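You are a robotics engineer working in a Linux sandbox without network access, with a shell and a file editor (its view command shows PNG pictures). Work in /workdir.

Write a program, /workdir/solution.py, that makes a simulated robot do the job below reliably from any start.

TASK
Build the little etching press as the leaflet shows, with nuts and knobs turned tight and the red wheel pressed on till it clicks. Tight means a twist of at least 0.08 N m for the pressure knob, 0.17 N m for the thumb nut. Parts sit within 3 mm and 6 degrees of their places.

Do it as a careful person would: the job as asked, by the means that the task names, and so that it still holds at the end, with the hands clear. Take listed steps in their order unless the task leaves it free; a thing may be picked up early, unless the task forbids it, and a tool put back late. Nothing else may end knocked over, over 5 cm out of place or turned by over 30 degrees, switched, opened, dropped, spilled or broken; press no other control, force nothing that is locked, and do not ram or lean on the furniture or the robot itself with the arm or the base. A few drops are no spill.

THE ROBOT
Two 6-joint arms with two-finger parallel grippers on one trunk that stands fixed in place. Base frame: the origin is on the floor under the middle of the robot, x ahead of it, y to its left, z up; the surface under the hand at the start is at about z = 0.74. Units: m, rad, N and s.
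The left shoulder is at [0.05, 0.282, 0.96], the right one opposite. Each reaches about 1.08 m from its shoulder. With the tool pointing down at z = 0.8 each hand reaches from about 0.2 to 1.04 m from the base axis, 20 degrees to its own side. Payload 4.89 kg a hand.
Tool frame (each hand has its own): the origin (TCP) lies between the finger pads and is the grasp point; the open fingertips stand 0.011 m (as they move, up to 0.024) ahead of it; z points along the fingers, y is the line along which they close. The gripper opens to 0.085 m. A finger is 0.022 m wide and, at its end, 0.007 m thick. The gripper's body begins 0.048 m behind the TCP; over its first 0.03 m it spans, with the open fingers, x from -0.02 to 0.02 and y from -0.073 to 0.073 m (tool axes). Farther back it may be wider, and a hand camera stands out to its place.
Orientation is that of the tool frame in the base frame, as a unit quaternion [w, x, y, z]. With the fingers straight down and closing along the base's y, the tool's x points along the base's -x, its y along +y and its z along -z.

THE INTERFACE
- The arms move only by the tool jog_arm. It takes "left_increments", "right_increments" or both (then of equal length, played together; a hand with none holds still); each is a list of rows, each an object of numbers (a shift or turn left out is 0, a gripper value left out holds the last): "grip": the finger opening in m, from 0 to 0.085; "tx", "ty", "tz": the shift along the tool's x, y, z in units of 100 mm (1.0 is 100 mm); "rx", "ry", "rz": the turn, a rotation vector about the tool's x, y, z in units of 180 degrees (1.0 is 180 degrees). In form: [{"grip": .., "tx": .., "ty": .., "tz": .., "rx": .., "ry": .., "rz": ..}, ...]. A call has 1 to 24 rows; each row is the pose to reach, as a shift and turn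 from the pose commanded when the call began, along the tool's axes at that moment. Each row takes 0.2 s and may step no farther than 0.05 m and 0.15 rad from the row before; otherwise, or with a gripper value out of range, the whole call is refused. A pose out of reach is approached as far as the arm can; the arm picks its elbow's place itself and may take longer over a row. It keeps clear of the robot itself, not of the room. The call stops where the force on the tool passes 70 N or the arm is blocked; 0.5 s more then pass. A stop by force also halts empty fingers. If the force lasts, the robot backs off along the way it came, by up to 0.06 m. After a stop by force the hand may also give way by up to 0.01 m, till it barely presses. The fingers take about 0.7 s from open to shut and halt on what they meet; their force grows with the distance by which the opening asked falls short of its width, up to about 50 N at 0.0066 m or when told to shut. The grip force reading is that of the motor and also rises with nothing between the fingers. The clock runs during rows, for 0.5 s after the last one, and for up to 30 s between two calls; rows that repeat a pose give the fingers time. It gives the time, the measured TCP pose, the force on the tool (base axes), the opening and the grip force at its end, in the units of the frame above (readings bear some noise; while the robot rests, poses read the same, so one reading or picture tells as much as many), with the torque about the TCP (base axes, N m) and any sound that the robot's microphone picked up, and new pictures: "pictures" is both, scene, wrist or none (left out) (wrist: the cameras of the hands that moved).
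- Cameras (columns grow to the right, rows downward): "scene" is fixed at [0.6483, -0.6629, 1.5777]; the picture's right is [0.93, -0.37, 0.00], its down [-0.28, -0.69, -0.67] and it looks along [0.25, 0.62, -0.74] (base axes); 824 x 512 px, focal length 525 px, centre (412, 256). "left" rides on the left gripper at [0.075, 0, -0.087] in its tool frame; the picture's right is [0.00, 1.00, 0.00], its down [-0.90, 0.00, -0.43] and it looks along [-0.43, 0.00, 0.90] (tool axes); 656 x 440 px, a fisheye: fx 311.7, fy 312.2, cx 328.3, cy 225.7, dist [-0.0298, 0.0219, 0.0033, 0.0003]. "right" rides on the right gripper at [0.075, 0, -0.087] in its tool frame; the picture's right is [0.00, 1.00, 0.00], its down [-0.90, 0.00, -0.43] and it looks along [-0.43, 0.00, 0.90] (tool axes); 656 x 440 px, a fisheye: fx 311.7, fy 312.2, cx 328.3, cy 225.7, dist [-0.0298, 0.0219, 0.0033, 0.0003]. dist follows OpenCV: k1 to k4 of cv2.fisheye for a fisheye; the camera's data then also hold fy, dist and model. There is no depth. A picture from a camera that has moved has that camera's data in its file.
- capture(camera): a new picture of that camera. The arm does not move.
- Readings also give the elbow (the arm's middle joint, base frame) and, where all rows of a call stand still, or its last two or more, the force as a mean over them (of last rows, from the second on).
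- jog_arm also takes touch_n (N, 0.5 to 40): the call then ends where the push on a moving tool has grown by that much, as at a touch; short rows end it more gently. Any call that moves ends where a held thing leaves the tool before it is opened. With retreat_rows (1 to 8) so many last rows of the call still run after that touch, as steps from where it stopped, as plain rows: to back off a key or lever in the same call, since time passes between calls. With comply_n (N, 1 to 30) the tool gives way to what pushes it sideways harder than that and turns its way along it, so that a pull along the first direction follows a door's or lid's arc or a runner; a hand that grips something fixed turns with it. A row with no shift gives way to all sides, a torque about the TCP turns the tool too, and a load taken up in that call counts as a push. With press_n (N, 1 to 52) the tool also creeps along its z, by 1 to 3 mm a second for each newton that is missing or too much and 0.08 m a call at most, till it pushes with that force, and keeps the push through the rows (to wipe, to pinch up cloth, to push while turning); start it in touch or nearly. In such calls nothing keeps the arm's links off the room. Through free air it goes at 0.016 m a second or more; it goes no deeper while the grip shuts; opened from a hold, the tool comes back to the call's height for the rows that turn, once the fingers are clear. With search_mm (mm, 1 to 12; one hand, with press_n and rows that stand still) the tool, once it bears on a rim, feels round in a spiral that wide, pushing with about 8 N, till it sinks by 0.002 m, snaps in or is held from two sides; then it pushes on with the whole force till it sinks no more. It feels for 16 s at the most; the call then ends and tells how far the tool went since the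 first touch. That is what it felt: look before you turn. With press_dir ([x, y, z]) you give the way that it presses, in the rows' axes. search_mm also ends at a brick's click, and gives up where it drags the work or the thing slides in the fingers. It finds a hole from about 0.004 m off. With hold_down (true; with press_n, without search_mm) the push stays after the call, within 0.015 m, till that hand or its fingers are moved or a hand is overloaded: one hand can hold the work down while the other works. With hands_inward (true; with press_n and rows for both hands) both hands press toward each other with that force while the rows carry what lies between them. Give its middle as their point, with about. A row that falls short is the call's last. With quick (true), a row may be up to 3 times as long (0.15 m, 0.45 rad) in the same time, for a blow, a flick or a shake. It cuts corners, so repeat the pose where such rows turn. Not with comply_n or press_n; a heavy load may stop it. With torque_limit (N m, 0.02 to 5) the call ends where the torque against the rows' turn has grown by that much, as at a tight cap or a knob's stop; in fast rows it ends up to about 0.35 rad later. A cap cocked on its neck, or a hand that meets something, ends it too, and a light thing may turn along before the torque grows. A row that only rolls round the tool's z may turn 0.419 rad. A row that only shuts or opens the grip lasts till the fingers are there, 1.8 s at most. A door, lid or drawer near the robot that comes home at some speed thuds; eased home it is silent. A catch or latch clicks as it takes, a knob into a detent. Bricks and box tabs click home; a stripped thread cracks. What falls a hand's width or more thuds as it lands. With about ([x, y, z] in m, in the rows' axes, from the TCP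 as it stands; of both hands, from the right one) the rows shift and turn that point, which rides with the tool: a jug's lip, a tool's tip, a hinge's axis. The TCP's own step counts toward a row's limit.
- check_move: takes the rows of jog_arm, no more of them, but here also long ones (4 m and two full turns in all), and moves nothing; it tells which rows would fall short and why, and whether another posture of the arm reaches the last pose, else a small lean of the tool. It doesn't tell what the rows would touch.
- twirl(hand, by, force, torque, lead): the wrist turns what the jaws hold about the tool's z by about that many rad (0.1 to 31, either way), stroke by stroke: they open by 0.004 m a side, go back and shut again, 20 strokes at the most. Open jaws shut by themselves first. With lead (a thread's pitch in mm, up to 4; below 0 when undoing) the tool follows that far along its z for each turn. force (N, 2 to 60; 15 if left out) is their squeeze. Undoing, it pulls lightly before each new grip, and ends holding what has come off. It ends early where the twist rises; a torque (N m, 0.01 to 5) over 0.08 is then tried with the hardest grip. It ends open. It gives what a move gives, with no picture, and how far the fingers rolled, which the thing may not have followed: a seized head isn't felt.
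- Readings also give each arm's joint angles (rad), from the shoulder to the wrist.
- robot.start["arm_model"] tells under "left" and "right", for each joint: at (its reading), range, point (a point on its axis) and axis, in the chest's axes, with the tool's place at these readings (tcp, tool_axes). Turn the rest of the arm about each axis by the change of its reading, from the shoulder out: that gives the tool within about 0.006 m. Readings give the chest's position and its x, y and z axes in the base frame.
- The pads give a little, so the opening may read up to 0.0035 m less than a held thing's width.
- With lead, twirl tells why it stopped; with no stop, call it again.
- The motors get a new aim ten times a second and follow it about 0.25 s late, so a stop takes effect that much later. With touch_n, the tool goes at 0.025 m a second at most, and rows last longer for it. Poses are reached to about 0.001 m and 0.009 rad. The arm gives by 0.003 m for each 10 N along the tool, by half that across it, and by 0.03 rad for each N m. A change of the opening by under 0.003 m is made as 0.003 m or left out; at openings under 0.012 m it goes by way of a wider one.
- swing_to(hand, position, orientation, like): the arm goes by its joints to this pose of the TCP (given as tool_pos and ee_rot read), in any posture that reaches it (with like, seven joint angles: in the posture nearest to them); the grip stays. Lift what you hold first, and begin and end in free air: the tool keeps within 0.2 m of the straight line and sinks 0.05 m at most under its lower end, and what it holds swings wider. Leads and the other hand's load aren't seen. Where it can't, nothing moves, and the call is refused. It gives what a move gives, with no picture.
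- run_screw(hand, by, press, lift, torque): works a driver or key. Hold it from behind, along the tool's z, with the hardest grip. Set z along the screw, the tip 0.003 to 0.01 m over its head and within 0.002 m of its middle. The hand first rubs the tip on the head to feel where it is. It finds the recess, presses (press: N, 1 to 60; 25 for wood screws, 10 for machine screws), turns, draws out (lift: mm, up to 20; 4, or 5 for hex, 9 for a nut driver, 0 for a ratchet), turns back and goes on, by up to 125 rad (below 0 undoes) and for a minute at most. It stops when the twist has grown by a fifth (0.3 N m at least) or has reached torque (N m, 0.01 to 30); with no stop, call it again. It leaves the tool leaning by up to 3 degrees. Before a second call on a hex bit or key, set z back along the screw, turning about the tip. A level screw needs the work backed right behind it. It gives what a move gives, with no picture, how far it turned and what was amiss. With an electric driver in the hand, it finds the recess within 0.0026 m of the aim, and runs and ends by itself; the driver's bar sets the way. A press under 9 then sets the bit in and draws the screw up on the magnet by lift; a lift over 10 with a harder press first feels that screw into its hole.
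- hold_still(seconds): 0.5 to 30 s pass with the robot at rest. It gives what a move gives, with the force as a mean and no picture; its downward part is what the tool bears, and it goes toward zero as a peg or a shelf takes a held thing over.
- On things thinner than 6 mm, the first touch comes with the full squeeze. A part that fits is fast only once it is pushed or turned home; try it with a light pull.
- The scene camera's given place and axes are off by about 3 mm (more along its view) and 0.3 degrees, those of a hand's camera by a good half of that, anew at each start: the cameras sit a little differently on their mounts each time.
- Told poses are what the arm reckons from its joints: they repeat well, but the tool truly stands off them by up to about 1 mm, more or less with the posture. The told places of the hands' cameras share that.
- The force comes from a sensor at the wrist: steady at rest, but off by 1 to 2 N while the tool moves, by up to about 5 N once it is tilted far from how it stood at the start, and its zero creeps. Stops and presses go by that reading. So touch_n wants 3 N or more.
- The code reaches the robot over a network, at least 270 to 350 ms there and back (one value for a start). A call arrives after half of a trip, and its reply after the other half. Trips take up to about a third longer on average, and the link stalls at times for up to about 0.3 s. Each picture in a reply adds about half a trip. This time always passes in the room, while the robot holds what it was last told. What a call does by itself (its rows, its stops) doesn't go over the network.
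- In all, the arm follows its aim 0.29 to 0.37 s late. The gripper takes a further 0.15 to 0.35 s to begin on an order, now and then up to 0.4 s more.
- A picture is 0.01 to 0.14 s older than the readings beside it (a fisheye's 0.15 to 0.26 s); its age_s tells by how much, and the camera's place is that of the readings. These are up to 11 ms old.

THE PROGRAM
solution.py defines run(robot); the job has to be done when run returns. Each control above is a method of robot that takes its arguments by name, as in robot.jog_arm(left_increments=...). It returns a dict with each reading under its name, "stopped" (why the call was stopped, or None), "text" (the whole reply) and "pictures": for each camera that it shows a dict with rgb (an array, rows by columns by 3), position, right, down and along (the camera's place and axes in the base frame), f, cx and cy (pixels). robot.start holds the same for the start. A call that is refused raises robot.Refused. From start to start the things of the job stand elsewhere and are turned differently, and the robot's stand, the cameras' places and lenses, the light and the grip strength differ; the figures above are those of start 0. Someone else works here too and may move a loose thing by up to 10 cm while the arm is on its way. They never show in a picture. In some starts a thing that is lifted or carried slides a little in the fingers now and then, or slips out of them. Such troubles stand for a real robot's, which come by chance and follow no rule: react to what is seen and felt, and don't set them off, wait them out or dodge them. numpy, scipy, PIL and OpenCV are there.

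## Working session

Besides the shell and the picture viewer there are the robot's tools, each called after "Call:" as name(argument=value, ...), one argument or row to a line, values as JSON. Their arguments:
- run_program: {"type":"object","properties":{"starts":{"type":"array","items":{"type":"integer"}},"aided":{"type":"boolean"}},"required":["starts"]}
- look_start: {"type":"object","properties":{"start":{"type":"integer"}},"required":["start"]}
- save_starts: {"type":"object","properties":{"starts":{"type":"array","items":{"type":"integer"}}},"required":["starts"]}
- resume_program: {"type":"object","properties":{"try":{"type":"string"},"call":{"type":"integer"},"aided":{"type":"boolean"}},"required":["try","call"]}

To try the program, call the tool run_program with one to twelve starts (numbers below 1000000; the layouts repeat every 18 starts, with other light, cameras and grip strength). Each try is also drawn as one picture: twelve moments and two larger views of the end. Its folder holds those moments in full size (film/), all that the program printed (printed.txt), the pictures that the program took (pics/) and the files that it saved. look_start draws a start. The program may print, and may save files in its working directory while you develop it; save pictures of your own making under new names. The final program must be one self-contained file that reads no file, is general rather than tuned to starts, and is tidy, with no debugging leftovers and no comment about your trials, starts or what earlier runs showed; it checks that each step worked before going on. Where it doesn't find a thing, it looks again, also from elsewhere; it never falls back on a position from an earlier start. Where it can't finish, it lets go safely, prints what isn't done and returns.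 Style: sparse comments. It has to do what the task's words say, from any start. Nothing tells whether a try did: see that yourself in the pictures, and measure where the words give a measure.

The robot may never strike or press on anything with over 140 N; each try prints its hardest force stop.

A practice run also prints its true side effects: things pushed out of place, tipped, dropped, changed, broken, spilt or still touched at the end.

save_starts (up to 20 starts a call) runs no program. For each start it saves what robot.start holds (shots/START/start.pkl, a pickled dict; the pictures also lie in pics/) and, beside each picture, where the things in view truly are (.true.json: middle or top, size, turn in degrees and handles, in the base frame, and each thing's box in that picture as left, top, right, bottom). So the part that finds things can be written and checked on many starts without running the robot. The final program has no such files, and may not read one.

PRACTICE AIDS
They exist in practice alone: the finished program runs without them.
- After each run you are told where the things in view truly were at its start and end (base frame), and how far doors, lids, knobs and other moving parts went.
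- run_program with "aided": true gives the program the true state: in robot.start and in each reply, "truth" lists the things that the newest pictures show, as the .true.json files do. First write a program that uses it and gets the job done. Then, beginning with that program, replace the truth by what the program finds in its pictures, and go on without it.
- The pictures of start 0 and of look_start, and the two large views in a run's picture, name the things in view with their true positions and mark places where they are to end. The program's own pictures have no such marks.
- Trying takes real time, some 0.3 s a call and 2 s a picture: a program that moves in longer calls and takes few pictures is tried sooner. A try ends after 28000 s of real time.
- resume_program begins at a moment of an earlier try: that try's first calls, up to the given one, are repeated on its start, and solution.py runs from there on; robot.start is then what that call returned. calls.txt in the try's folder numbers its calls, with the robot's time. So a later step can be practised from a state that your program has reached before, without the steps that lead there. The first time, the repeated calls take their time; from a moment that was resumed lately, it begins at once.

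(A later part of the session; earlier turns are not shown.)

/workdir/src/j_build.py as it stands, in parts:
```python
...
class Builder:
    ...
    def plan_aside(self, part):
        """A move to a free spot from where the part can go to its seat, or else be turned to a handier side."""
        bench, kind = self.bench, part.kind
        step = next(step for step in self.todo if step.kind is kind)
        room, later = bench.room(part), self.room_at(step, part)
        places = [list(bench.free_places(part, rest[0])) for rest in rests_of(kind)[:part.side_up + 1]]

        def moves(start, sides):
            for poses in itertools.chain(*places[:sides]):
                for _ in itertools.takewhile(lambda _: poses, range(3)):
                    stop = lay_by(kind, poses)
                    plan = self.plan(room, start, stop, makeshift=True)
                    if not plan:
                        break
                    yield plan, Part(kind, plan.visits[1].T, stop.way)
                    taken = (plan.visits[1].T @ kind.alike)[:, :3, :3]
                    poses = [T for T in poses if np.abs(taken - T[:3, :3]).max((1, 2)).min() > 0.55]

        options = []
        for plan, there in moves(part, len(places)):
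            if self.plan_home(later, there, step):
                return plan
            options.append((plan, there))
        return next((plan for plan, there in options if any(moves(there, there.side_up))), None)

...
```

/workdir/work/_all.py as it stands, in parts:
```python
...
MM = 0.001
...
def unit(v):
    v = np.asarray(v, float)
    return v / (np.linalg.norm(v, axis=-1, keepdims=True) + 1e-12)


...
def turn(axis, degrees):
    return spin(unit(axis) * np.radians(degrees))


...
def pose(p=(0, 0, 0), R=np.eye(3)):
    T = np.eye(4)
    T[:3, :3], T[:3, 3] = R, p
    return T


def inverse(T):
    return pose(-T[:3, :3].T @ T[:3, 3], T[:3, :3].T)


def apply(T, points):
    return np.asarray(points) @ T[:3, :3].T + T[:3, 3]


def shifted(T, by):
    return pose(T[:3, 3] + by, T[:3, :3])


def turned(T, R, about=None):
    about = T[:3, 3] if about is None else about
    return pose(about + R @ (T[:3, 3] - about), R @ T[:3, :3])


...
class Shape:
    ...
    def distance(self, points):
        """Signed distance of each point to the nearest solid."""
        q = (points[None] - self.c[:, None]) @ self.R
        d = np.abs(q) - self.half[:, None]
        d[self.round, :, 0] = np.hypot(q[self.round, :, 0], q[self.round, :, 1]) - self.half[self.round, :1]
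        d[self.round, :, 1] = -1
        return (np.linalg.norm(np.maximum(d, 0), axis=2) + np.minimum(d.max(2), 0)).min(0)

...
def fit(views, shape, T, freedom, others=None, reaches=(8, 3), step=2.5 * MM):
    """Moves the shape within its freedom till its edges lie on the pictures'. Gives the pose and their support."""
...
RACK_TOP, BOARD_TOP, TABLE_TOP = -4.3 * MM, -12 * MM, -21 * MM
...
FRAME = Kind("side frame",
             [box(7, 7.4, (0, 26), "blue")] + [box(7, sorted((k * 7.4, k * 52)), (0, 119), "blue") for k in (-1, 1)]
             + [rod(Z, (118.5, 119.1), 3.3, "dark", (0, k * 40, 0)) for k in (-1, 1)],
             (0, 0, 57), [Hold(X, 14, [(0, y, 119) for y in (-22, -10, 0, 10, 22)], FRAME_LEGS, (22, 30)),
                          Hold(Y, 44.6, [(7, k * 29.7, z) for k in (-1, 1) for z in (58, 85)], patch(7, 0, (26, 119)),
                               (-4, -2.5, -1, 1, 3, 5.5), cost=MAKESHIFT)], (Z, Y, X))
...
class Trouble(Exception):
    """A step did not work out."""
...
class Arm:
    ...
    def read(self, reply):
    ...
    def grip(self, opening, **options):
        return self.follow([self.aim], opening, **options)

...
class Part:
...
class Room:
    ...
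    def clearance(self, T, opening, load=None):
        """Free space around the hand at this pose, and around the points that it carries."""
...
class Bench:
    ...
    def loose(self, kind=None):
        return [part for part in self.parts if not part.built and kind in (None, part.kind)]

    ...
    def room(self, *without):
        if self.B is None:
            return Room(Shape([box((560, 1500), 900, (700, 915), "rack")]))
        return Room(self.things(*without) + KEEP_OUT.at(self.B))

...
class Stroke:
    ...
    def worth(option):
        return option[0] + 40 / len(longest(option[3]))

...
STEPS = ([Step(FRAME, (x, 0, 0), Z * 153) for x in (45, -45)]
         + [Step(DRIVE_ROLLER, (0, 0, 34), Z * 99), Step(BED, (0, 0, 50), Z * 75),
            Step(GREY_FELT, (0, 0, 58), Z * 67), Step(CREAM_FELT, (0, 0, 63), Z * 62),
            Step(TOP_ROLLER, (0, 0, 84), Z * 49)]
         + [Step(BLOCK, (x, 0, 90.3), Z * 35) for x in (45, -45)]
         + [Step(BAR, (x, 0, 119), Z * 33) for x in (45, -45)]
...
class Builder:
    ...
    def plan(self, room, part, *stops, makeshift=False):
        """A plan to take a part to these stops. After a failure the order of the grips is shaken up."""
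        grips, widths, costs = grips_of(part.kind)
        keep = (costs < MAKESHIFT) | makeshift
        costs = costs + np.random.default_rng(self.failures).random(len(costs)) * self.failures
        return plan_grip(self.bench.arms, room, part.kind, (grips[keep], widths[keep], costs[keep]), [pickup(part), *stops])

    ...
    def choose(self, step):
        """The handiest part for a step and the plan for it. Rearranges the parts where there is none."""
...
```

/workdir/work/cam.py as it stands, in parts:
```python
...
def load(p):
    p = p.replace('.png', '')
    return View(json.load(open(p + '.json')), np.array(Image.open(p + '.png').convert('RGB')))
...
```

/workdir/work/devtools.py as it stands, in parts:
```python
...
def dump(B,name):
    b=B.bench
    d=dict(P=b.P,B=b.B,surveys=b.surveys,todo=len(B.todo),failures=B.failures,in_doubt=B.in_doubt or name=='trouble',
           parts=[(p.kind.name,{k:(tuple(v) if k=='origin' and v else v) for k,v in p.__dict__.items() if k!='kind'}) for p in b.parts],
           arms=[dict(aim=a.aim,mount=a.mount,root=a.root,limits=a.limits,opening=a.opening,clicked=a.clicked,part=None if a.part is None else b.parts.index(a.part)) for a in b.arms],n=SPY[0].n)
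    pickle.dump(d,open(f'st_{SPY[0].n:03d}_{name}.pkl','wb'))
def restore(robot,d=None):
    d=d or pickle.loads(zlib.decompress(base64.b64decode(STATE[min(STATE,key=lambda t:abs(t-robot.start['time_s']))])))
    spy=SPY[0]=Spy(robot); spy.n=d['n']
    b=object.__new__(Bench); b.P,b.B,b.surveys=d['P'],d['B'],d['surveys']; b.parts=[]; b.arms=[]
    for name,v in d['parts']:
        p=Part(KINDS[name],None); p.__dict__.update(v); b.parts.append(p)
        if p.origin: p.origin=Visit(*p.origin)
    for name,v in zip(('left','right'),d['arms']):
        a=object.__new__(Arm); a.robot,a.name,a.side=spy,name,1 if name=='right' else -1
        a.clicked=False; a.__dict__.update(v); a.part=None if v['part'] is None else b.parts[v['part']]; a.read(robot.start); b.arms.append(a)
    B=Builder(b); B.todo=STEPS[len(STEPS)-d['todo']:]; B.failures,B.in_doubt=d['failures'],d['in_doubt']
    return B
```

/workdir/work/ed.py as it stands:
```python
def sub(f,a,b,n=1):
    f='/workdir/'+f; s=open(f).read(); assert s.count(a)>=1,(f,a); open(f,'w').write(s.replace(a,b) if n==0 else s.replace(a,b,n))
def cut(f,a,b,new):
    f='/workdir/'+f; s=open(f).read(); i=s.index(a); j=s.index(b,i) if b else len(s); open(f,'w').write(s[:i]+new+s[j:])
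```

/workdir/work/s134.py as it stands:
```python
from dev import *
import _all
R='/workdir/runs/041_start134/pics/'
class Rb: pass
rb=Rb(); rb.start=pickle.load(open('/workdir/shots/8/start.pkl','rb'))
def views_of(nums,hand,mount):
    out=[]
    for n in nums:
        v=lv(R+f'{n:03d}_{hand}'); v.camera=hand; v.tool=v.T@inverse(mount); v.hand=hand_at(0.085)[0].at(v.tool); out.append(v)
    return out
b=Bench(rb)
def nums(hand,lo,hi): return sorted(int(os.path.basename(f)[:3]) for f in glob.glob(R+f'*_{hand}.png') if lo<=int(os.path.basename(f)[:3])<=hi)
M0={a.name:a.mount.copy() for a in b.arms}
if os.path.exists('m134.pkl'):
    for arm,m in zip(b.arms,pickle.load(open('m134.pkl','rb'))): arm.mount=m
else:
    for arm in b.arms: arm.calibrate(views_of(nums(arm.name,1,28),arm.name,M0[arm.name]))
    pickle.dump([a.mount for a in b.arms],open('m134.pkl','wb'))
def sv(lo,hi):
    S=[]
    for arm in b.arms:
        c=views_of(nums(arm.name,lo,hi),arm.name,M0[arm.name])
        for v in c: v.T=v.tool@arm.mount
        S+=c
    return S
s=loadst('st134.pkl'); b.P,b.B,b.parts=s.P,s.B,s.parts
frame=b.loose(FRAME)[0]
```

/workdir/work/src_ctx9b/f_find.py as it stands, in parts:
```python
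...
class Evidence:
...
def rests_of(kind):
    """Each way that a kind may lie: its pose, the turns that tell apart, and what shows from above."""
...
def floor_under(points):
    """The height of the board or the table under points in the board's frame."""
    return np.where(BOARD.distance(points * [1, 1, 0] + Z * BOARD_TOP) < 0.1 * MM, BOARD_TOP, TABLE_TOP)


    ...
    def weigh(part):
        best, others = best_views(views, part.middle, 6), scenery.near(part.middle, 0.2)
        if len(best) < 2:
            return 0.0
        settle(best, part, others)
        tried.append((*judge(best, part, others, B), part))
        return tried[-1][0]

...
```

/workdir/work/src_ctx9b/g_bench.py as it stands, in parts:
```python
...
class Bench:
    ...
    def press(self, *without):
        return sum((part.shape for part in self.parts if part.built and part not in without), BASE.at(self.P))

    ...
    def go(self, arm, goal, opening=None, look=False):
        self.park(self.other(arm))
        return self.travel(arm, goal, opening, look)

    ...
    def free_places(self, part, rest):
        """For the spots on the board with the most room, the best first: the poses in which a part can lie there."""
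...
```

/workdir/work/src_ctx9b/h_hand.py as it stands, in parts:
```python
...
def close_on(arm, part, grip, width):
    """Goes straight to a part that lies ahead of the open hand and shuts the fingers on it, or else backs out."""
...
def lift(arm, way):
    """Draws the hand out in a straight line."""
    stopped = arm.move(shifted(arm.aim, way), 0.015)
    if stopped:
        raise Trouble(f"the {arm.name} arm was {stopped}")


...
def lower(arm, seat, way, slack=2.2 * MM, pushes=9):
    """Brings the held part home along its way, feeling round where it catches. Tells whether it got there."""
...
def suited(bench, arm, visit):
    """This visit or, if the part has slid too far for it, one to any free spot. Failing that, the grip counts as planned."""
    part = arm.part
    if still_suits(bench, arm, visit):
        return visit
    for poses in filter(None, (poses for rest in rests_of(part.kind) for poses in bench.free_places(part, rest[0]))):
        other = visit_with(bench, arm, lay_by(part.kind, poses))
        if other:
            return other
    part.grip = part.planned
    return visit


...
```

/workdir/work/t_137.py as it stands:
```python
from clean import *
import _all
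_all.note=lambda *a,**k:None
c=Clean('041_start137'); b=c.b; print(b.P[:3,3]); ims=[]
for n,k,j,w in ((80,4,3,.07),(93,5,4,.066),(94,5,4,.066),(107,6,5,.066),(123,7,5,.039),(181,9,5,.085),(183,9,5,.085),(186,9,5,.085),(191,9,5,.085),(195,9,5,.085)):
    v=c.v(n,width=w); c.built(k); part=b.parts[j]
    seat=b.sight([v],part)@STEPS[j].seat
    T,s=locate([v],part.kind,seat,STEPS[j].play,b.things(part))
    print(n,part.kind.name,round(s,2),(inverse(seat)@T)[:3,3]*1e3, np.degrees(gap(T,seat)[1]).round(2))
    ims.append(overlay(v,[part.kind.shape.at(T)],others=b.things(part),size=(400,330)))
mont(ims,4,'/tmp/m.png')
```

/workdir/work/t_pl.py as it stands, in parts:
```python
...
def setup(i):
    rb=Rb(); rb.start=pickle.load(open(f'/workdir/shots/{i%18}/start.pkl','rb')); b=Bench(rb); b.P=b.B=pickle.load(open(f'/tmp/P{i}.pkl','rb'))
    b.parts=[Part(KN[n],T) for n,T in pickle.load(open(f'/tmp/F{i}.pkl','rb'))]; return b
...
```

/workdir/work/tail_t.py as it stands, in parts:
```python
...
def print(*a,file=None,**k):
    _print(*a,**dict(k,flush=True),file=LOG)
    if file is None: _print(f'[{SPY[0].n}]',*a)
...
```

View /tmp/m.png

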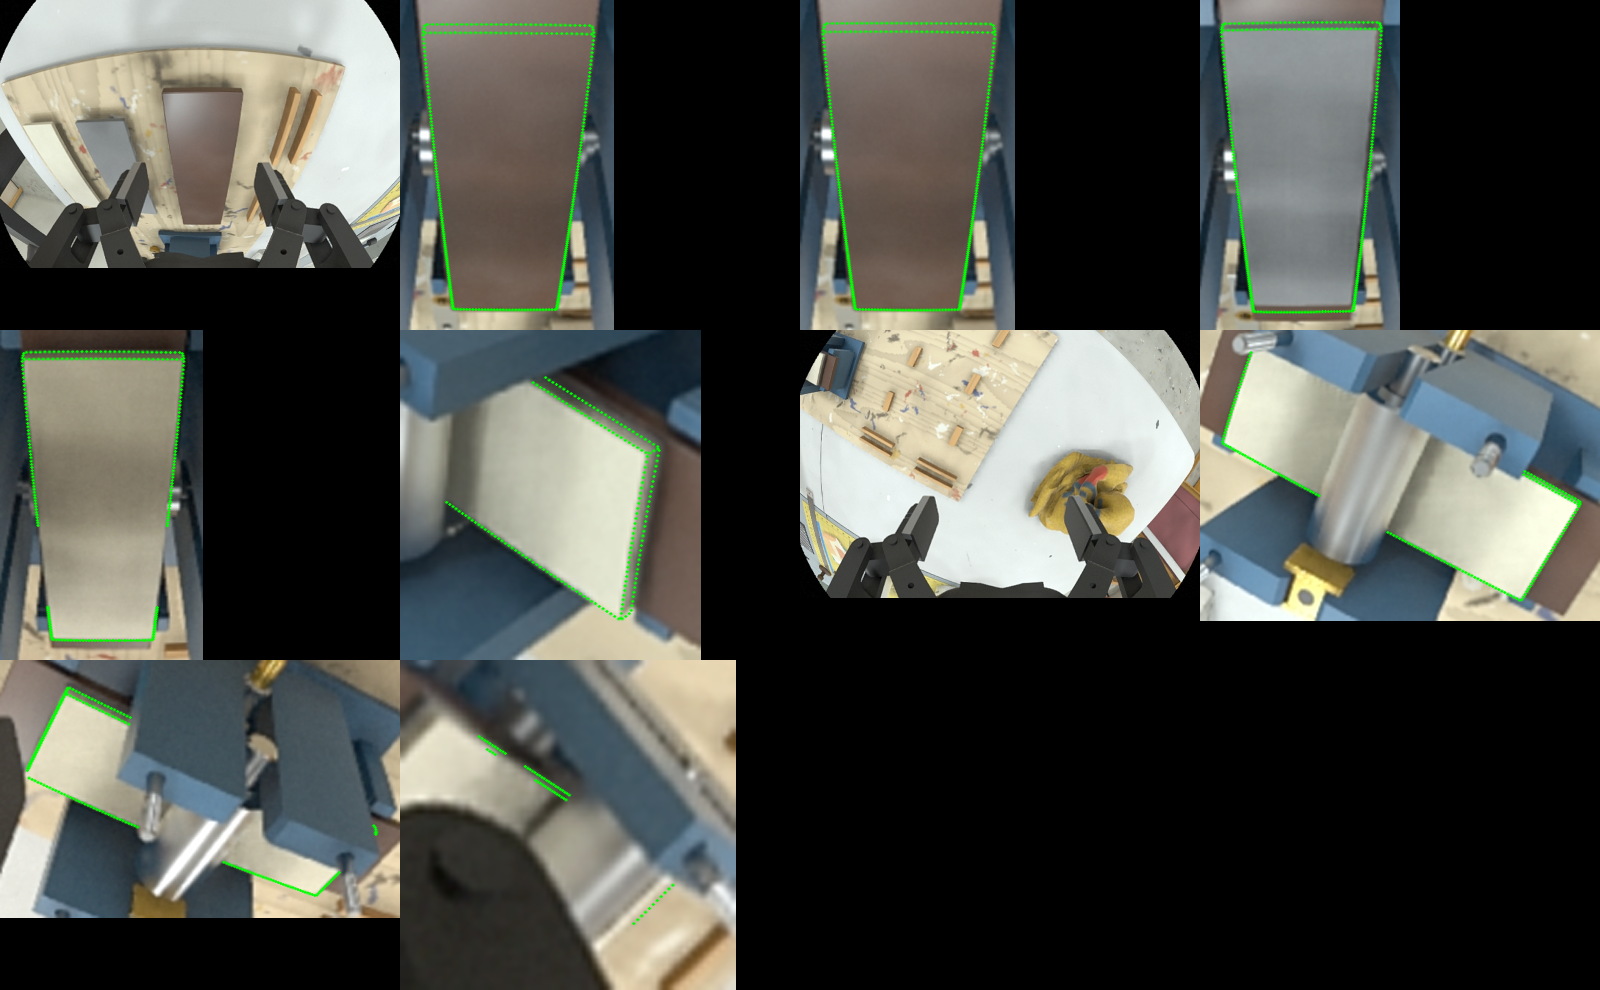

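```bash
cd /workdir/work; export OMP_NUM_THREADS=1 OPENBLAS_NUM_THREADS=1; sed -i 's/^for n,k,j,w in .*/for n,k,j,w in ((93,4,3,.07),(107,5,4,.066),(123,6,5,.066),(136,6,5,.066),(137,6,5,.066),(148,7,5,.039),(149,7,5,.039),(186,9,4,.085)):/' t_137.py; time python3 t_137.py; sed -n 85,125p ../runs/041_start137/calls.txt | tr '\n' ';'
```

```text
[ 0.84 -0.04  0.76]
93 press bed 0.51 [ 1.16  0.62 -0.  ] 0.03
107 grey felt 0.67 [0.66 0.55 0.  ] 0.21
123 cream felt 0.66 [ 0.76 -1.96 -0.01] 0.18
136 cream felt 0.6 [0.15 1.14 0.  ] 0.09
137 cream felt 0.0 [-5.01 -4.99 -0.  ] 2.4
148 cream felt 0.58 [-0.39  1.81 -0.  ] 0.37
149 cream felt 0.0 [-5.01 -4.99  0.  ] 2.4
186 grey felt 0.69 [2.35 2.9  0.01] 0.21
85 279.3 s jog_arm;86 280.7 s jog_arm;87 283.3 s jog_arm;88 285.1 s jog_arm;89 286.6 s jog_arm;90 292.6 s jog_arm;91 294.7 s jog_arm;92 298.4 s jog_arm;93 300.6 s jog_arm;94 302.4 s jog_arm;95 302.7 s capture;96 304.6 s jog_arm;97 308.1 s jog_arm;98 309.8 s jog_arm;99 311.0 s jog_arm;100 312.1 s jog_arm;101 313.6 s jog_arm;102 315.8 s jog_arm;103 317.0 s jog_arm;104 319.4 s jog_arm;105 321.0 s jog_arm;106 322.8 s jog_arm;107 323.1 s capture;108 328.4 s jog_arm;109 329.8 s jog_arm;110 332.4 s jog_arm;111 334.6 s jog_arm;112 336.2 s jog_arm;113 342.1 s jog_arm;114 344.3 s jog_arm;115 347.4 s jog_arm;116 349.8 s jog_arm;117 351.4 s jog_arm;118 351.7 s capture;119 357.7 s jog_arm;120 359.1 s jog_arm;121 361.7 s jog_arm;122 363.3 s jog_arm;123 364.8 s jog_arm;124 370.8 s jog_arm;125 372.8 s jog_arm;
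real	0m3.677s
user	0m3.485s
sys	0m0.200s
```

View /tmp/m.png

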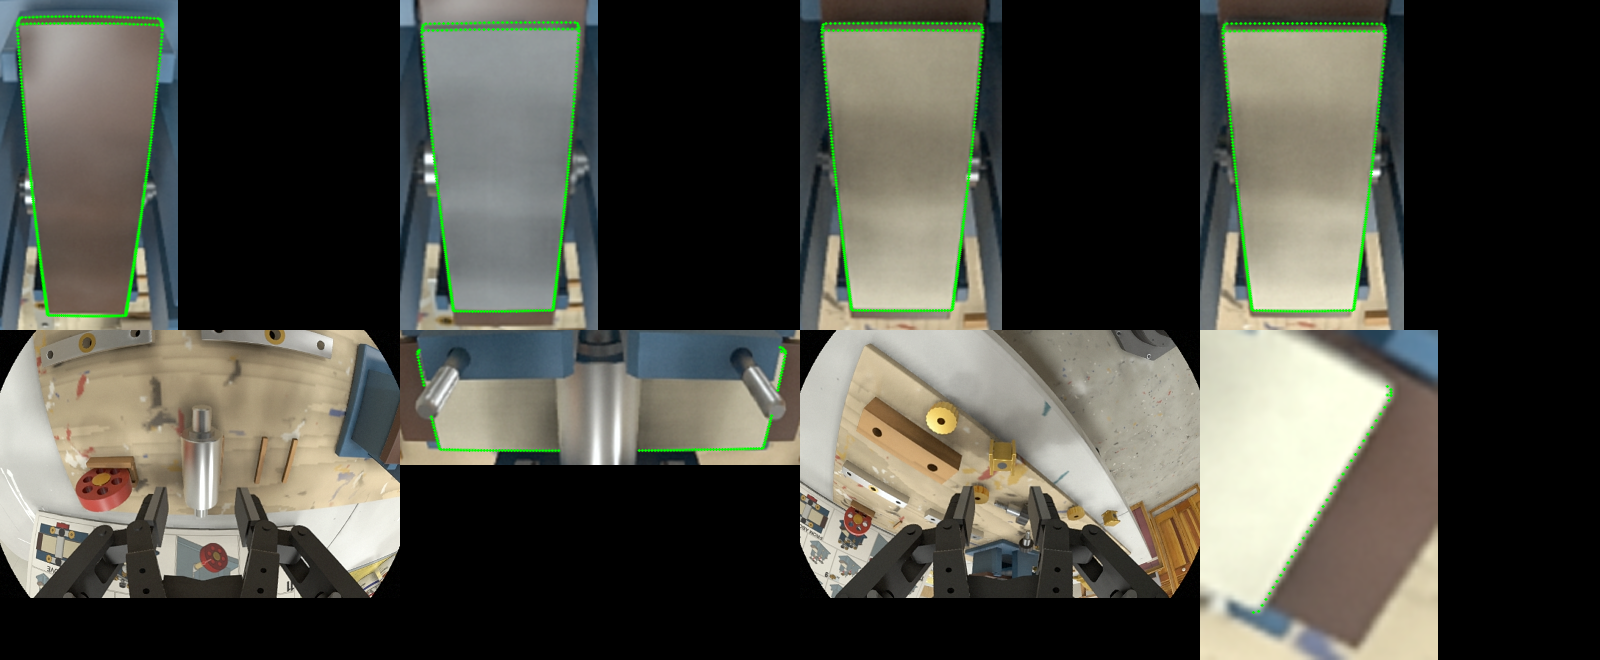

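```bash
cd /workdir; cp -r src work/src_ctx10a; cat work/ed.py; grep -n "def find_parts" -A48 src/f_find.py; grep -n "def free_places" -A20 src/g_bench.py; grep -n "def insert" -A45 src/j_build.py
```

```text
def sub(f,a,b,n=1):
    f='/workdir/'+f; s=open(f).read(); assert s.count(a)>=1,(f,a); open(f,'w').write(s.replace(a,b) if n==0 else s.replace(a,b,n))
def cut(f,a,b,new):
    f='/workdir/'+f; s=open(f).read(); i=s.index(a); j=s.index(b,i) if b else len(s); open(f,'w').write(s[:i]+new+s[j:])
288:def find_parts(views, B, kinds, known):
289-    """Finds a part for each of these kinds beside what is known, the clearest first. B is the board's frame."""
290-    scenery, solid = known + FURNITURE.at(B), known + (RESTS + KEEP_OUT).at(B)
291-    evidence = Evidence(views, B, scenery)
292-    tops = flat_tops((known + RESTS.at(B)).at(inverse(B))) if len(kinds) < 6 else np.zeros((0, 3))
293-    guesses = {kind: [(evidence.guesses(kind, rest, tops), rest[1][-1] > 180) for rest in rests_of(kind)]
294-               for kind in set(kinds)}
295-    del evidence.layer, evidence
296-    missing, tried, found = list(kinds), [], []
297-
298-    def weigh(part):
299-        best, others = best_views(views, part.middle, 6), scenery.near(part.middle, 0.2)
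300-        if len(best) < 2:
301-            return 0.0
302-        settle(best, part, others)
303-        tried.append((*judge(best, part, others, B), part))
304-        return tried[-1][0]
305-
306-    for more, enough in ((1, 0.45), (2, 0.35), (4, 0.3), (6, 0.27), (8, 0.25)):
307-        for kind in dict.fromkeys(missing):
308-            for poses, sided in guesses[kind]:
309-                free = (part for part in (Part(kind, B @ T) for T in poses) if not clashes(part, solid))
310-                for part in itertools.islice(free, missing.count(kind) + more):
311-                    other_way = Part(kind, turned(part.T, turn(Z, 180), part.middle))
312-                    if weigh(part) > 0.22 and sided:
313-                        weigh(other_way)
314-        rivals = []
315-        for edges, coloured, _, part in sorted(tried, key=lambda t: -t[2]):
316-            if part.kind in missing and coloured and not any(clashes(part, shape) for shape in rivals + [solid]):
317-                rivals.append(part.shape)
318-                if edges > enough:
319-                    missing.remove(part.kind)
320-                    found.append(part)
321-                    solid += part.shape
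322-                    note("found", part.kind.name, enough, edges, apply(inverse(B), part.middle) / MM, angle(part.T[:3, 2], Z))
323-    return found
136:    def free_places(self, part, rest):
137-        """For the spots on the board with the most room, the best first: the poses in which a part can lie there."""
138-        spots = np.array([(x, y, -12) for x in range(-190, 0, 10) for y in range(-380, 380, 10)]) * MM
139-        others = Shape(s for s in self.things(part).solids if s[4] not in ("table", "wood")).at(inverse(self.B))
140-        beside_press = np.maximum(-spots[:, 0] - 0.06, np.abs(spots[:, 1]) - 0.11)
141-        room = np.minimum(others.distance(spots + Z * 0.004), beside_press * 0.7)
142-        rim = np.minimum(spots[:, 0] + 0.205, 0.4 - np.abs(spots[:, 1]))
143-        worth = np.minimum(room, 0.075) + np.minimum(rim, 0.045) - 0.02 * np.abs(spots[:, 1])
144-        skin, spins = part.kind.shape.skin(9 * MM), part.kind.alike[::len(part.kind.alike) // 12 or 1]
145-        for _ in range(4):
146-            best = spots[worth.argmax()]
147-            worth[np.linalg.norm(spots - best, axis=1) < 0.06] = -np.inf
148-            poses = [pose(best, turn(Z, yaw)) @ rest for yaw in range(0, 360, 30)]
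149-            yield [self.B @ T @ S for T in poses if others.distance(apply(T, skin)).min() > 0.01
150-                   and floor_under(apply(T, skin)).min() == BOARD_TOP for S in spins]
158:    def insert(self, part, step, plan):
159-        """Puts the held part in its seat, and moves it again where it is seen to sit off."""
160-        bench, arm, visit = self.bench, plan.arm, plan.visits[1]
161-        place = inverse(bench.P) @ visit.T
162-        arm.clicked = bench.other(arm).clicked = False
163-        for attempt in range(4):
164-            visit = visit._replace(T=bench.P @ place)
165-            view = bring(bench, arm, visit)
166-            if attempt and gap(part.planned, part.grip)[0] > 0.012 or not still_suits(bench, arm, visit):
167-                raise Trouble("it has slid too far in the fingers")
168-            pushes = 1 if step.kind is TOP_ROLLER and attempt < 2 else 9  # tilted by a knock, it would drag the felts
169-            if lower(arm, bench.sight([view], part) @ place, visit.way, pushes=pushes):
170-                break
171-        else:
172-            raise Trouble("it does not go in")
173-        for again, limit in enumerate((1.7, 2.0, 2.3, 2.6) if part.kind.racked else (2.8, 2.8)):
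174-            if step.kind is BED:
175-                wag(arm)
176-            release(arm, visit, square=step.kind is CREAM_FELT and again + attempt + self.failures > 0)
177-            seen = self.inspect(arm, part, place)
178-            if seen is None:
179-                raise Trouble("it is not to be seen in its seat")
180-            far, wide = gap(*seen)
181-            level = step.kind is not BED or not perched(arm.view(), seen[0])
182-            if far < limit * MM and wide < 0.045 and level or step.kind is WHEEL:
183-                part.T = bench.P @ place
184-                part.built = True
185-                return
186-            part.T, seat = (shifted(T, Z * (visit.T - seen[1])[2, 3]) for T in seen)
187-            bench.go(arm, shifted(part.T @ plan.grip, visit.way), visit.opening)
188-            close_on(arm, part, plan.grip, plan.width)
189-            lift(arm, unit(visit.way) * 0.008)
190-            if not lower(arm, seat, unit(visit.way) * 0.008):
191-                break
192-        raise Trouble("it does not sit right")
193-
194-    def fingertips_at(self, arm, spot, leans, way):
195-        """Brings the shut fingers, in the first lean that suits, along a way till their leading edge touches a spot."""
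196-        spot, way = apply(self.bench.P, np.array(spot) * MM), self.bench.P[:3, :3] @ way
197-        for lean in leans:
198-            R = self.bench.P[:3, :3] @ lean @ DOWN
199-            edge = R @ [-11 * MM * np.sign(R[:, 0] @ way), 0, tip_of(0)]
200-            hand = pose(spot - edge, R)
201-            if arm.reaches(hand) and arm.reaches(shifted(hand, way)):
202-                self.bench.travel(arm, shifted(hand, way), 0.0)
203-                arm.move(shifted(hand, -unit(way) * 0.004), 0.015, touch_n=6)
```

```bash
cd /workdir/work; export OMP_NUM_THREADS=1 OPENBLAS_NUM_THREADS=1; ls ../runs/040_start122 | grep st_ | head -8; cat > t_bed.py <<'E'
from t_pl import *
for i in (0,1,22,23,26,28):
    b=setup(i); B=Builder(b)
    for st in STEPS[:3]:
        p=b.loose(st.kind)[0]; p.T=b.P@st.home; p.built=True
    for k in (3,4,5):
        B.todo=STEPS[k:]; part,plan=B.choose(STEPS[k]); v=plan.visits[1]; room=b.room(part)
        print(i,part.kind.name,plan.arm.name,plan.grip[:3,3]*1e3,round(v.opening*1e3),[round(room.clearance(v.T@shifted(plan.grip,Y*by*MM),v.opening)*1e3,1) for by in range(-4,5)])
        part.T=b.P@STEPS[k].home; part.built=True
E
python3 t_bed.py
```

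```text
st_020_step_0.pkl
st_032_step_1.pkl
st_044_step_2.pkl
st_075_step_3.pkl
st_092_trouble.pkl
st_112_step_3.pkl
st_137_step_4.pkl
st_148_step_5.pkl
0 press bed left [  0.   -68.36  20.56] 70 [np.float64(-0.7), np.float64(0.1), np.float64(1.0), np.float64(1.7), np.float64(1.5), np.float64(0.5), np.float64(-0.5), np.float64(-1.5), np.float64(-2.5)]
0 grey felt left [ 0.   72.59 23.42] 66 [np.float64(0.2), np.float64(1.0), np.float64(2.0), np.float64(3.0), np.float64(3.9), np.float64(4.9), np.float64(5.9), np.float64(6.7), np.float64(6.7)]
0 cream felt left [  0.   -72.59  23.42] 66 [np.float64(7.9), np.float64(6.9), np.float64(5.9), np.float64(4.9), np.float64(3.9), np.float64(3.0), np.float64(2.0), np.float64(1.0), np.float64(0.2)]
1 press bed left [ 0.   68.36 20.56] 70 [np.float64(-2.5), np.float64(-1.5), np.float64(-0.5), np.float64(0.5), np.float64(1.5), np.float64(1.7), np.float64(1.0), np.float64(0.1), np.float64(-0.7)]
1 grey felt left [ 0.   72.59 23.42] 66 [np.float64(0.2), np.float64(1.0), np.float64(2.0), np.float64(3.0), np.float64(3.9), np.float64(4.9), np.float64(5.9), np.float64(6.7), np.float64(6.7)]
1 cream felt right [ 0.   72.59 23.42] 66 [np.float64(0.2), np.float64(1.0), np.float64(2.0), np.float64(3.0), np.float64(3.9), np.float64(4.9), np.float64(5.9), np.float64(6.9), np.float64(7.9)]
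22 press bed left [  0.   -68.36  20.56] 70 [np.float64(-0.7), np.float64(0.1), np.float64(1.0), np.float64(1.7), np.float64(1.5), np.float64(0.5), np.float64(-0.5), np.float64(-1.5), np.float64(-2.5)]
22 grey felt left [ 0.   72.59 23.42] 66 [np.float64(0.2), np.float64(1.0), np.float64(2.0), np.float64(3.0), np.float64(3.9), np.float64(4.9), np.float64(5.9), np.float64(6.7), np.float64(6.7)]
22 cream felt left [  0.   -72.59  23.42] 66 [np.float64(7.9), np.float64(6.9), np.float64(5.9), np.float64(4.9), np.float64(3.9), np.float64(3.0), np.float64(2.0), np.float64(1.0), np.float64(0.2)]
23 press bed left [ 0.   68.36 20.56] 70 [np.float64(-2.5), np.float64(-1.5), np.float64(-0.5), np.float64(0.5), np.float64(1.5), np.float64(1.7), np.float64(1.0), np.float64(0.1), np.float64(-0.7)]
23 grey felt left [ 0.   72.59 23.42] 66 [np.float64(0.2), np.float64(1.0), np.float64(2.0), np.float64(3.0), np.float64(3.9), np.float64(4.9), np.float64(5.9), np.float64(6.7), np.float64(6.7)]
23 cream felt right [ 0.   72.59 23.42] 66 [np.float64(0.2), np.float64(1.0), np.float64(2.0), np.float64(3.0), np.float64(3.9), np.float64(4.9), np.float64(5.9), np.float64(6.9), np.float64(7.9)]
26 press bed left [  0.   -68.36  20.56] 70 [np.float64(-0.7), np.float64(0.1), np.float64(1.0), np.float64(1.7), np.float64(1.5), np.float64(0.5), np.float64(-0.5), np.float64(-1.5), np.float64(-2.5)]
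26 grey felt left [  0.   -72.59  23.42] 66 [np.float64(6.7), np.float64(6.7), np.float64(5.9), np.float64(4.9), np.float64(3.9), np.float64(3.0), np.float64(2.0), np.float64(1.0), np.float64(0.2)]
26 cream felt left [  0.   -72.59  23.42] 66 [np.float64(7.9), np.float64(6.9), np.float64(5.9), np.float64(4.9), np.float64(3.9), np.float64(3.0), np.float64(2.0), np.float64(1.0), np.float64(0.2)]
28 press bed left [ 0.   68.36 20.56] 70 [np.float64(-2.5), np.float64(-1.5), np.float64(-0.5), np.float64(0.5), np.float64(1.5), np.float64(1.7), np.float64(1.0), np.float64(0.1), np.float64(-0.7)]
28 grey felt left [ 0.   72.59 23.42] 66 [np.float64(0.2), np.float64(1.0), np.float64(2.0), np.float64(3.0), np.float64(3.9), np.float64(4.9), np.float64(5.9), np.float64(6.7), np.float64(6.7)]
28 cream felt right [ 0.   72.59 23.42] 66 [np.float64(0.2), np.float64(1.0), np.float64(2.0), np.float64(3.0), np.float64(3.9), np.float64(4.9), np.float64(5.9), np.float64(6.9), np.float64(7.9)]
```

```bash
cd /workdir/work; export OMP_NUM_THREADS=1 OPENBLAS_NUM_THREADS=1; python3 - <<'E'
from ed import *
sub('src/j_build.py','''            part.T, seat = (shifted(T, Z * (visit.T - seen[1])[2, 3]) for T in seen)
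            bench.go(arm, shifted(part.T @ plan.grip, visit.way), visit.opening)
            close_on(arm, part, plan.grip, plan.width)
            lift(arm, unit(visit.way) * 0.008)
            if not lower(arm, seat, unit(visit.way) * 0.008):
                break
        raise Trouble("it does not sit right")
''','''            part.T, seat = (shifted(T, Z * (visit.T - seen[1])[2, 3]) for T in seen)
            if not self.reseat(part, seat, plan):
                break
        raise Trouble("it does not sit right")

    def reseat(self, part, seat, plan):
        """Takes a part that sits off and lowers it on its seat again. Tells whether it got there."""
        arm, visit, room = plan.arm, plan.visits[1], self.bench.room(part)
        along = seat[:3, 1]
        seat = shifted(seat, along * np.clip((part.T - seat)[:3, 3] @ along, -0.5 * MM, 0.5 * MM))  # against overshooting
        grips = [shifted(plan.grip, Y * by * MM) for by in ((0, -1, 1, -2, 2) if part.kind.racked else (0,))]
        grip = max(grips, key=lambda G: min(2.5 * MM, *(room.clearance(T @ G, visit.opening) for T in (part.T, seat))))
        self.bench.go(arm, shifted(part.T @ grip, visit.way), visit.opening)
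        close_on(arm, part, grip, plan.width)
        lift(arm, unit(visit.way) * 0.008)
        return lower(arm, seat, unit(visit.way) * 0.008)
''')
cut('src/g_bench.py','''        for _ in range(4):
            best = spots[worth.argmax()]''','',
'''        footing, places = np.clip(apply(rest, skin), -0.035, 0.035), []
        while len(places) < 4 and worth.max() > 0.04:
            best = spots[worth.argmax()]
            lays = (pose(best, turn(Z, yaw)) for yaw in range(0, 360, 30))
            poses = [self.B @ T @ rest @ S for T in lays if others.distance(apply(T @ rest, skin)).min() > 0.01
                     and floor_under(apply(T, footing)).min() == BOARD_TOP for S in spins]
            worth[np.linalg.norm(spots - best, axis=1) < (0.06 if poses else 0.025)] = -np.inf
            places += [poses] if poses else []
        return places


''')
sub('src/h_hand.py','for poses in filter(None, (poses for rest in rests_of(part.kind) for poses in bench.free_places(part, rest[0]))):','for poses in (poses for rest in rests_of(part.kind) for poses in bench.free_places(part, rest[0])):')
sub('src/j_build.py','places = [list(bench.free_places(part, rest[0])) for rest','places = [bench.free_places(part, rest[0]) for rest')
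sub('src/f_find.py','''def find_parts(views''','''def slid(part):
    """Copies of a part moved along its long sides, since those alone can pass for a fit."""
    axes = [a for a, length in zip(part.T[:3, :3].T, np.ptp(part.kind.skin, axis=0)) if length > 0.1 and abs(a[2]) < 0.5]
    return [Part(part.kind, shifted(part.T, axis * by * 0.012)) for axis in axes for by in (-3, -2, -1, 1, 2, 3)]


def find_parts(views''')
sub('src/f_find.py','''                    other_way = Part(kind, turned(part.T, turn(Z, 180), part.middle))
                    if weigh(part) > 0.22 and sided:
                        weigh(other_way)
''','''                    other_way = Part(kind, turned(part.T, turn(Z, 180), part.middle))
                    marks = {part: weigh(part)}
                    if marks[part] > 0.22 and sided:
                        marks[other_way] = weigh(other_way)
                    if len(tops) and 0.25 < max(marks.values()) < 0.5:
                        for other in slid(max(marks, key=marks.get)):
                            weigh(other)
''')
E
tail -30 ../src/g_bench.py; head -5 ../src/h_hand.py; diff <(tail -5 src_ctx10a/g_bench.py | cat -A | tail -3) <(tail -5 ../src/g_bench.py | cat -A | tail -3)
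cat > t_134d.py <<'E'
from s134 import *
b.parts.remove(frame)
for lo,hi in ((60,83),(86,107),(110,130)):
    S=sv(lo,hi); t=time.time()
    F=find_parts(S,b.B,[FRAME],sum((p.shape for p in b.loose()),b.press())); print(time.time()-t,[(p.middle*1e3,p.side_up) for p in F])
frame=F[0]; b.parts.append(frame)
for rest in rests_of(FRAME):
    t=time.time(); print([ (len(p), (apply(inverse(b.B),apply(p[0],FRAME.middle))*1e3).round()) for p in b.free_places(frame,rest[0])],time.time()-t)
import t_pl
B=Builder(b); B.todo=STEPS[1:]; t=time.time()
p,plan=B.choose(B.todo[0]); print(time.time()-t); [print(w) for w in t_pl.LOG]
E
timeout 560 python3 t_134d.py
```

```text
    def follow_press(self, seen, share):
        """Lets the known press slide on the board, by a share of the way to where it is seen."""
        yaw = rotvec(seen[:3, :3] @ self.P[:3, :3].T) * Z
        P = nudge(self.P, share * np.r_[(seen - self.P)[:3, 3] * [1, 1, 0], yaw])
        for part in self.parts:
            if part.built:
                part.T = P @ inverse(self.P) @ part.T
        self.P = P

    def free_places(self, part, rest):
        """For the spots on the board with the most room, the best first: the poses in which a part can lie there."""
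        spots = np.array([(x, y, -12) for x in range(-190, 0, 10) for y in range(-380, 380, 10)]) * MM
        others = Shape(s for s in self.things(part).solids if s[4] not in ("table", "wood")).at(inverse(self.B))
        beside_press = np.maximum(-spots[:, 0] - 0.06, np.abs(spots[:, 1]) - 0.11)
        room = np.minimum(others.distance(spots + Z * 0.004), beside_press * 0.7)
        rim = np.minimum(spots[:, 0] + 0.205, 0.4 - np.abs(spots[:, 1]))
        worth = np.minimum(room, 0.075) + np.minimum(rim, 0.045) - 0.02 * np.abs(spots[:, 1])
        skin, spins = part.kind.shape.skin(9 * MM), part.kind.alike[::len(part.kind.alike) // 12 or 1]
        footing, places = np.clip(apply(rest, skin), -0.035, 0.035), []
        while len(places) < 4 and worth.max() > 0.04:
            best = spots[worth.argmax()]
            lays = (pose(best, turn(Z, yaw)) for yaw in range(0, 360, 30))
            poses = [self.B @ T @ rest @ S for T in lays if others.distance(apply(T @ rest, skin)).min() > 0.01
                     and floor_under(apply(T, footing)).min() == BOARD_TOP for S in spins]
            worth[np.linalg.norm(spots - best, axis=1) < (0.06 if poses else 0.025)] = -np.inf
            places += [poses] if poses else []
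        return places




# ---------------------------------------------------------------- taking and leaving parts

def close_on(arm, part, grip, width):
1,3c1,3
<             poses = [pose(best, turn(Z, yaw)) @ rest for yaw in range(0, 360, 30)]$
<             yield [self.B @ T @ S for T in poses if others.distance(apply(T, skin)).min() > 0.01$
<                    and floor_under(apply(T, skin)).min() == BOARD_TOP for S in spins]$
---
>         return places$
> $
> $
found side frame 0.45 0.66 [168.55 293.47  -3.48] 100.83
34.779439210891724 [(array([1012.8 ,  402.69,  757.06]), np.int64(2))]
found side frame 0.45 0.65 [168.28 293.88  -1.58] 100.82
32.27264857292175 [(array([1012.53,  403.1 ,  758.96]), np.int64(2))]
found side frame 0.45 0.63 [167.38 293.08  -2.01] 100.94
33.23825430870056 [(array([1011.62,  402.31,  758.53]), np.int64(2))]
[(24, array([-160.,   60.,   45.])), (24, array([-160.,  120.,   45.])), (16, array([-160., -210.,   45.])), (8, array([ -40., -300.,   45.]))] 0.21406340599060059
[(12, array([-160.,   60.,   40.])), (18, array([-160.,  120.,   40.])), (8, array([-160., -210.,   40.])), (8, array([ -40., -300.,   40.]))] 0.20163917541503906
[] 5.6609508991241455Traceback (most recent call last):
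  File "/workdir/work/t_134d.py", line 11, in <module>
    p,plan=B.choose(B.todo[0]); print(time.time()-t); [print(w) for w in t_pl.LOG]
           ~~~~~~~~^^^^^^^^^^^
  File "/workdir/work/_all.py", line 1818, in choose
    raise Trouble("no hand can get at it")
_all.Trouble: no hand can get at it
```

```bash
cd /workdir/work; export OMP_NUM_THREADS=1 OPENBLAS_NUM_THREADS=1; python3 - <<'E'
from ed import *
cut('src/g_bench.py','''        footing, places =''','',
'''        footing, places = np.clip(apply(rest, skin), -0.025, 0.025), []
        worth[room < np.ptp(apply(rest, skin)[:, :2], axis=0).min() / 2 + 0.01] = 0
        while len(places) < 4 and worth.max() > 0.04:
            best = spots[worth.argmax()]
            lays = (pose(best, turn(Z, yaw)) for yaw in range(0, 360, 30))
            poses = [self.B @ T @ rest @ S for T in lays if others.distance(apply(T @ rest, skin)).min() > 0.01
                     and floor_under(apply(T, footing)).min() == BOARD_TOP for S in spins]
            worth[np.linalg.norm(spots - best, axis=1) < (0.06 if poses else 0.015)] = 0
            places += [poses] if poses else []
        return places
''')
E
cat > t_134e.py <<'E'
from s134 import *
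frame.T=pickle.load(open('f134.pkl','rb'))
for rest in rests_of(FRAME):
    t=time.time(); print([ (len(p), (apply(inverse(b.B),apply(p[0],FRAME.middle))*1e3).round()) for p in b.free_places(frame,rest[0])],time.time()-t)
import t_pl
B=Builder(b); B.todo=STEPS[1:]; t=time.time()
try: p,plan=B.choose(B.todo[0])
except Trouble as e: print(e)
print(time.time()-t); [print(w) for w in t_pl.LOG]
E
timeout 560 python3 t_134e.py
```

```text
[(24, array([-160.,   60.,   45.])), (24, array([-160.,  120.,   45.])), (16, array([-160., -210.,   45.])), (8, array([ -40., -300.,   45.]))] 0.2096085548400879
[(12, array([-160.,   60.,   40.])), (18, array([-160.,  120.,   40.])), (8, array([-160., -210.,   40.])), (8, array([ -40., -300.,   40.]))] 0.213639497756958
[(6, array([-170.,   70.,   -5.])), (2, array([-170., -200.,   -5.]))] 0.15491557121276855
6.2291176319122314
('aside', 'side frame', np.float64(23.274125990418426), 'left', [np.float64(19.148775224929054), np.float64(30.00000000016846)], array([-170.,  127.,   -5.]), np.float64(89.99999999991))
('route', 14)
('route', 13)
('route', 18)
('aside', 'side frame', np.float64(24.418010734353533), 'left', [np.float64(15.000000000412697), np.float64(74.99991051749957)], array([-160.,   60.,  -12.]), np.float64(0.0001620618913188485))
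('route', 7)
('route', 21)
('plan', 'side frame', np.float64(1.2849043710734342), 'left', [0, 0], array([  0.  ,   0.  , 113.49]), [30, 21])
```

```bash
cd /workdir/work; cat build.py tail_full.py tail_one.py; sed -n 36,46p ../runs/041_start134/calls.txt
```

```text
"""python3 build.py [tail.py [state.pkl]] -> solution.py"""
import sys, glob, base64, zlib
src=''.join(open(f).read() for f in sorted(glob.glob('/workdir/src/[a-y]_*.py')))
if len(sys.argv)>1:
    import re,os
    def when(f):
        n=int(re.search(r'st_(\d+)_',f).group(1)); return float(re.search(r'\[%d (\d+)s\]'%n,open(os.path.dirname(f)+'/log.txt').read()).group(1))
    blob={when(f):base64.b64encode(zlib.compress(open(f,'rb').read())).decode() for f in sys.argv[2:]}; print(list(blob))
    src+='\n\nSTATE=%r\n'%blob+open('/workdir/work/devtools.py').read()+'\n'+open(sys.argv[1]).read()
compile(src,'solution.py','exec')
open('/workdir/solution.py','w').write(src)
print(len(src.splitlines()),'lines')
_run=run
_print=print
def print(*a,file=None,**k):
    _print(*a,**dict(k,flush=True),file=LOG)
    if file is None: _print(f'[{SPY[0].n}]',*a)
def run(robot):
    import traceback
    SPY[0]=Spy(robot)
    if STATE and robot.start['time_s']>1:
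        B=restore(robot); globals()['Builder']=lambda bench: B; globals()['Bench']=lambda robot: None
    try: _run(SPY[0])
    except Exception: print('CRASH',traceback.format_exc()[-900:])
    print('cpu',round(time.process_time()),'time',SPY[0].t)
_run=run
_print=print
def print(*a,file=None,**k):
    _print(*a,**dict(k,flush=True),file=LOG)
    if file is None: _print(f'[{SPY[0].n}]',*a)
def run(robot):
    import traceback
    SPY[0]=Spy(robot)
    if STATE and robot.start['time_s']>1:
        B=restore(robot); globals()['Builder']=lambda bench: B; globals()['Bench']=lambda robot: None
    try: _run(SPY[0])
    except Exception: print('CRASH',traceback.format_exc()[-900:])
    print('cpu',round(time.process_time()),'time',SPY[0].t)

_install=Builder.install
def install(self,step):
    _install(self,step)
    self.todo=self.todo[:1]
Builder.install=install
36 133.1 s jog_arm
37 134.5 s jog_arm
38 137.1 s jog_arm
39 138.9 s jog_arm
40 140.5 s jog_arm
41 142.6 s jog_arm
42 147.2 s jog_arm
43 150.6 s jog_arm
44 153.2 s jog_arm
45 155.8 s jog_arm
46 157.9 s jog_arm
```

```bash
cd /workdir/work; export OMP_NUM_THREADS=1 OPENBLAS_NUM_THREADS=1; mkdir -p fake134; cat > mk134.py <<'E'
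from s134 import *
b.parts.remove(frame)
d=dict(P=b.P,B=b.B,surveys=1,todo=17,failures=1,in_doubt=True,parts=[(p.kind.name,{k:v for k,v in p.__dict__.items() if k!='kind'}) for p in b.parts],
 arms=[dict(aim=None,mount=a.mount,root=a.root,limits=a.limits,opening=0.0 if a.name=='left' else 0.085,clicked=False,part=None) for a in b.arms],n=42)
pickle.dump(d,open('fake134/st_042_trouble.pkl','wb')); open('fake134/log.txt','w').write('[42 147s] x\n')
E
python3 mk134.py; python3 - <<'E'
from ed import *
sub('work/devtools.py',"a.read(robot.start); b.arms.append(a)","a.read(robot.start); b.arms.append(a)\n        if a.aim is None: a.aim=a.T")
E
python3 build.py tail_one.py fake134/st_042_trouble.pkl
```

```text
[147.0]
2070 lines
```

Call:
resume_program(
  try="041_start134",
  call=42,
)

```text
start 134: the program ran to its end; ended at 441 s after 78 calls; force stops 0; side effects: none; picture: runs/042_start134/film.png
truly, at the start (base frame, m): drive roller middle [0.906, -0.061, 0.765], turned -90.0 degrees; top roller middle [0.915, -0.131, 0.765], turned -90.0 degrees; press bed middle [0.867, 0.38, 0.761], turned -90.0 degrees; grey press felt middle [0.778, 0.38, 0.759], turned -90.0 degrees; cream press felt middle [0.693, 0.38, 0.759], turned -90.0 degrees; side frame middle [0.95, 0.445, 0.809], turned -90.0 degrees; bearing block middle [0.759, 0.115, 0.76], turned -72.0 degrees; bridge bar middle [0.718, -0.001, 0.755], turned 176.0 degrees; side frame middle [0.95, 0.31, 0.809], turned -90.0 degrees; bearing block middle [0.757, 0.196, 0.76], turned -172.0 degrees; bridge bar middle [0.859, -0.233, 0.755], turned -141.0 degrees; thumb nut middle [0.677, 0.095, 0.755], turned -118.0 degrees; thumb nut middle [0.751, -0.075, 0.755], turned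 22.0 degrees; thumb nut middle [0.63, -0.207, 0.752], turned 82.0 degrees; thumb nut middle [0.739, 0.07, 0.755], turned 169.0 degrees; pressure knob middle [0.803, -0.12, 0.759], turned -75.0 degrees
truly, at the end (base frame, m): drive roller middle [0.906, -0.061, 0.765], turned -90.0 degrees; top roller middle [0.915, -0.131, 0.765], turned -90.0 degrees; press bed middle [0.867, 0.38, 0.761], turned -90.0 degrees; grey press felt middle [0.778, 0.38, 0.759], turned -90.0 degrees; cream press felt middle [0.693, 0.38, 0.759], turned -90.0 degrees; side frame middle [0.8, 0.11, 0.821], turned 90.0 degrees; bearing block middle [0.759, 0.115, 0.76], turned -72.0 degrees; bridge bar middle [0.718, -0.001, 0.755], turned 176.0 degrees; side frame middle [0.889, 0.11, 0.821], turned -90.0 degrees; bearing block middle [0.757, 0.196, 0.76], turned -172.0 degrees; bridge bar middle [0.859, -0.233, 0.755], turned -141.0 degrees; thumb nut middle [0.677, 0.095, 0.755], turned -118.0 degrees; thumb nut middle [0.751, -0.075, 0.755], turned 22.0 degrees; thumb nut middle [0.63, -0.207, 0.752], turned 82.0 degrees; thumb nut middle [0.739, 0.07, 0.755], turned 169.0 degrees; pressure knob middle [0.803, -0.12, 0.759], turned -75.0 degrees
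[120] The press is built.
[120] cpu 110 time 441.3
```

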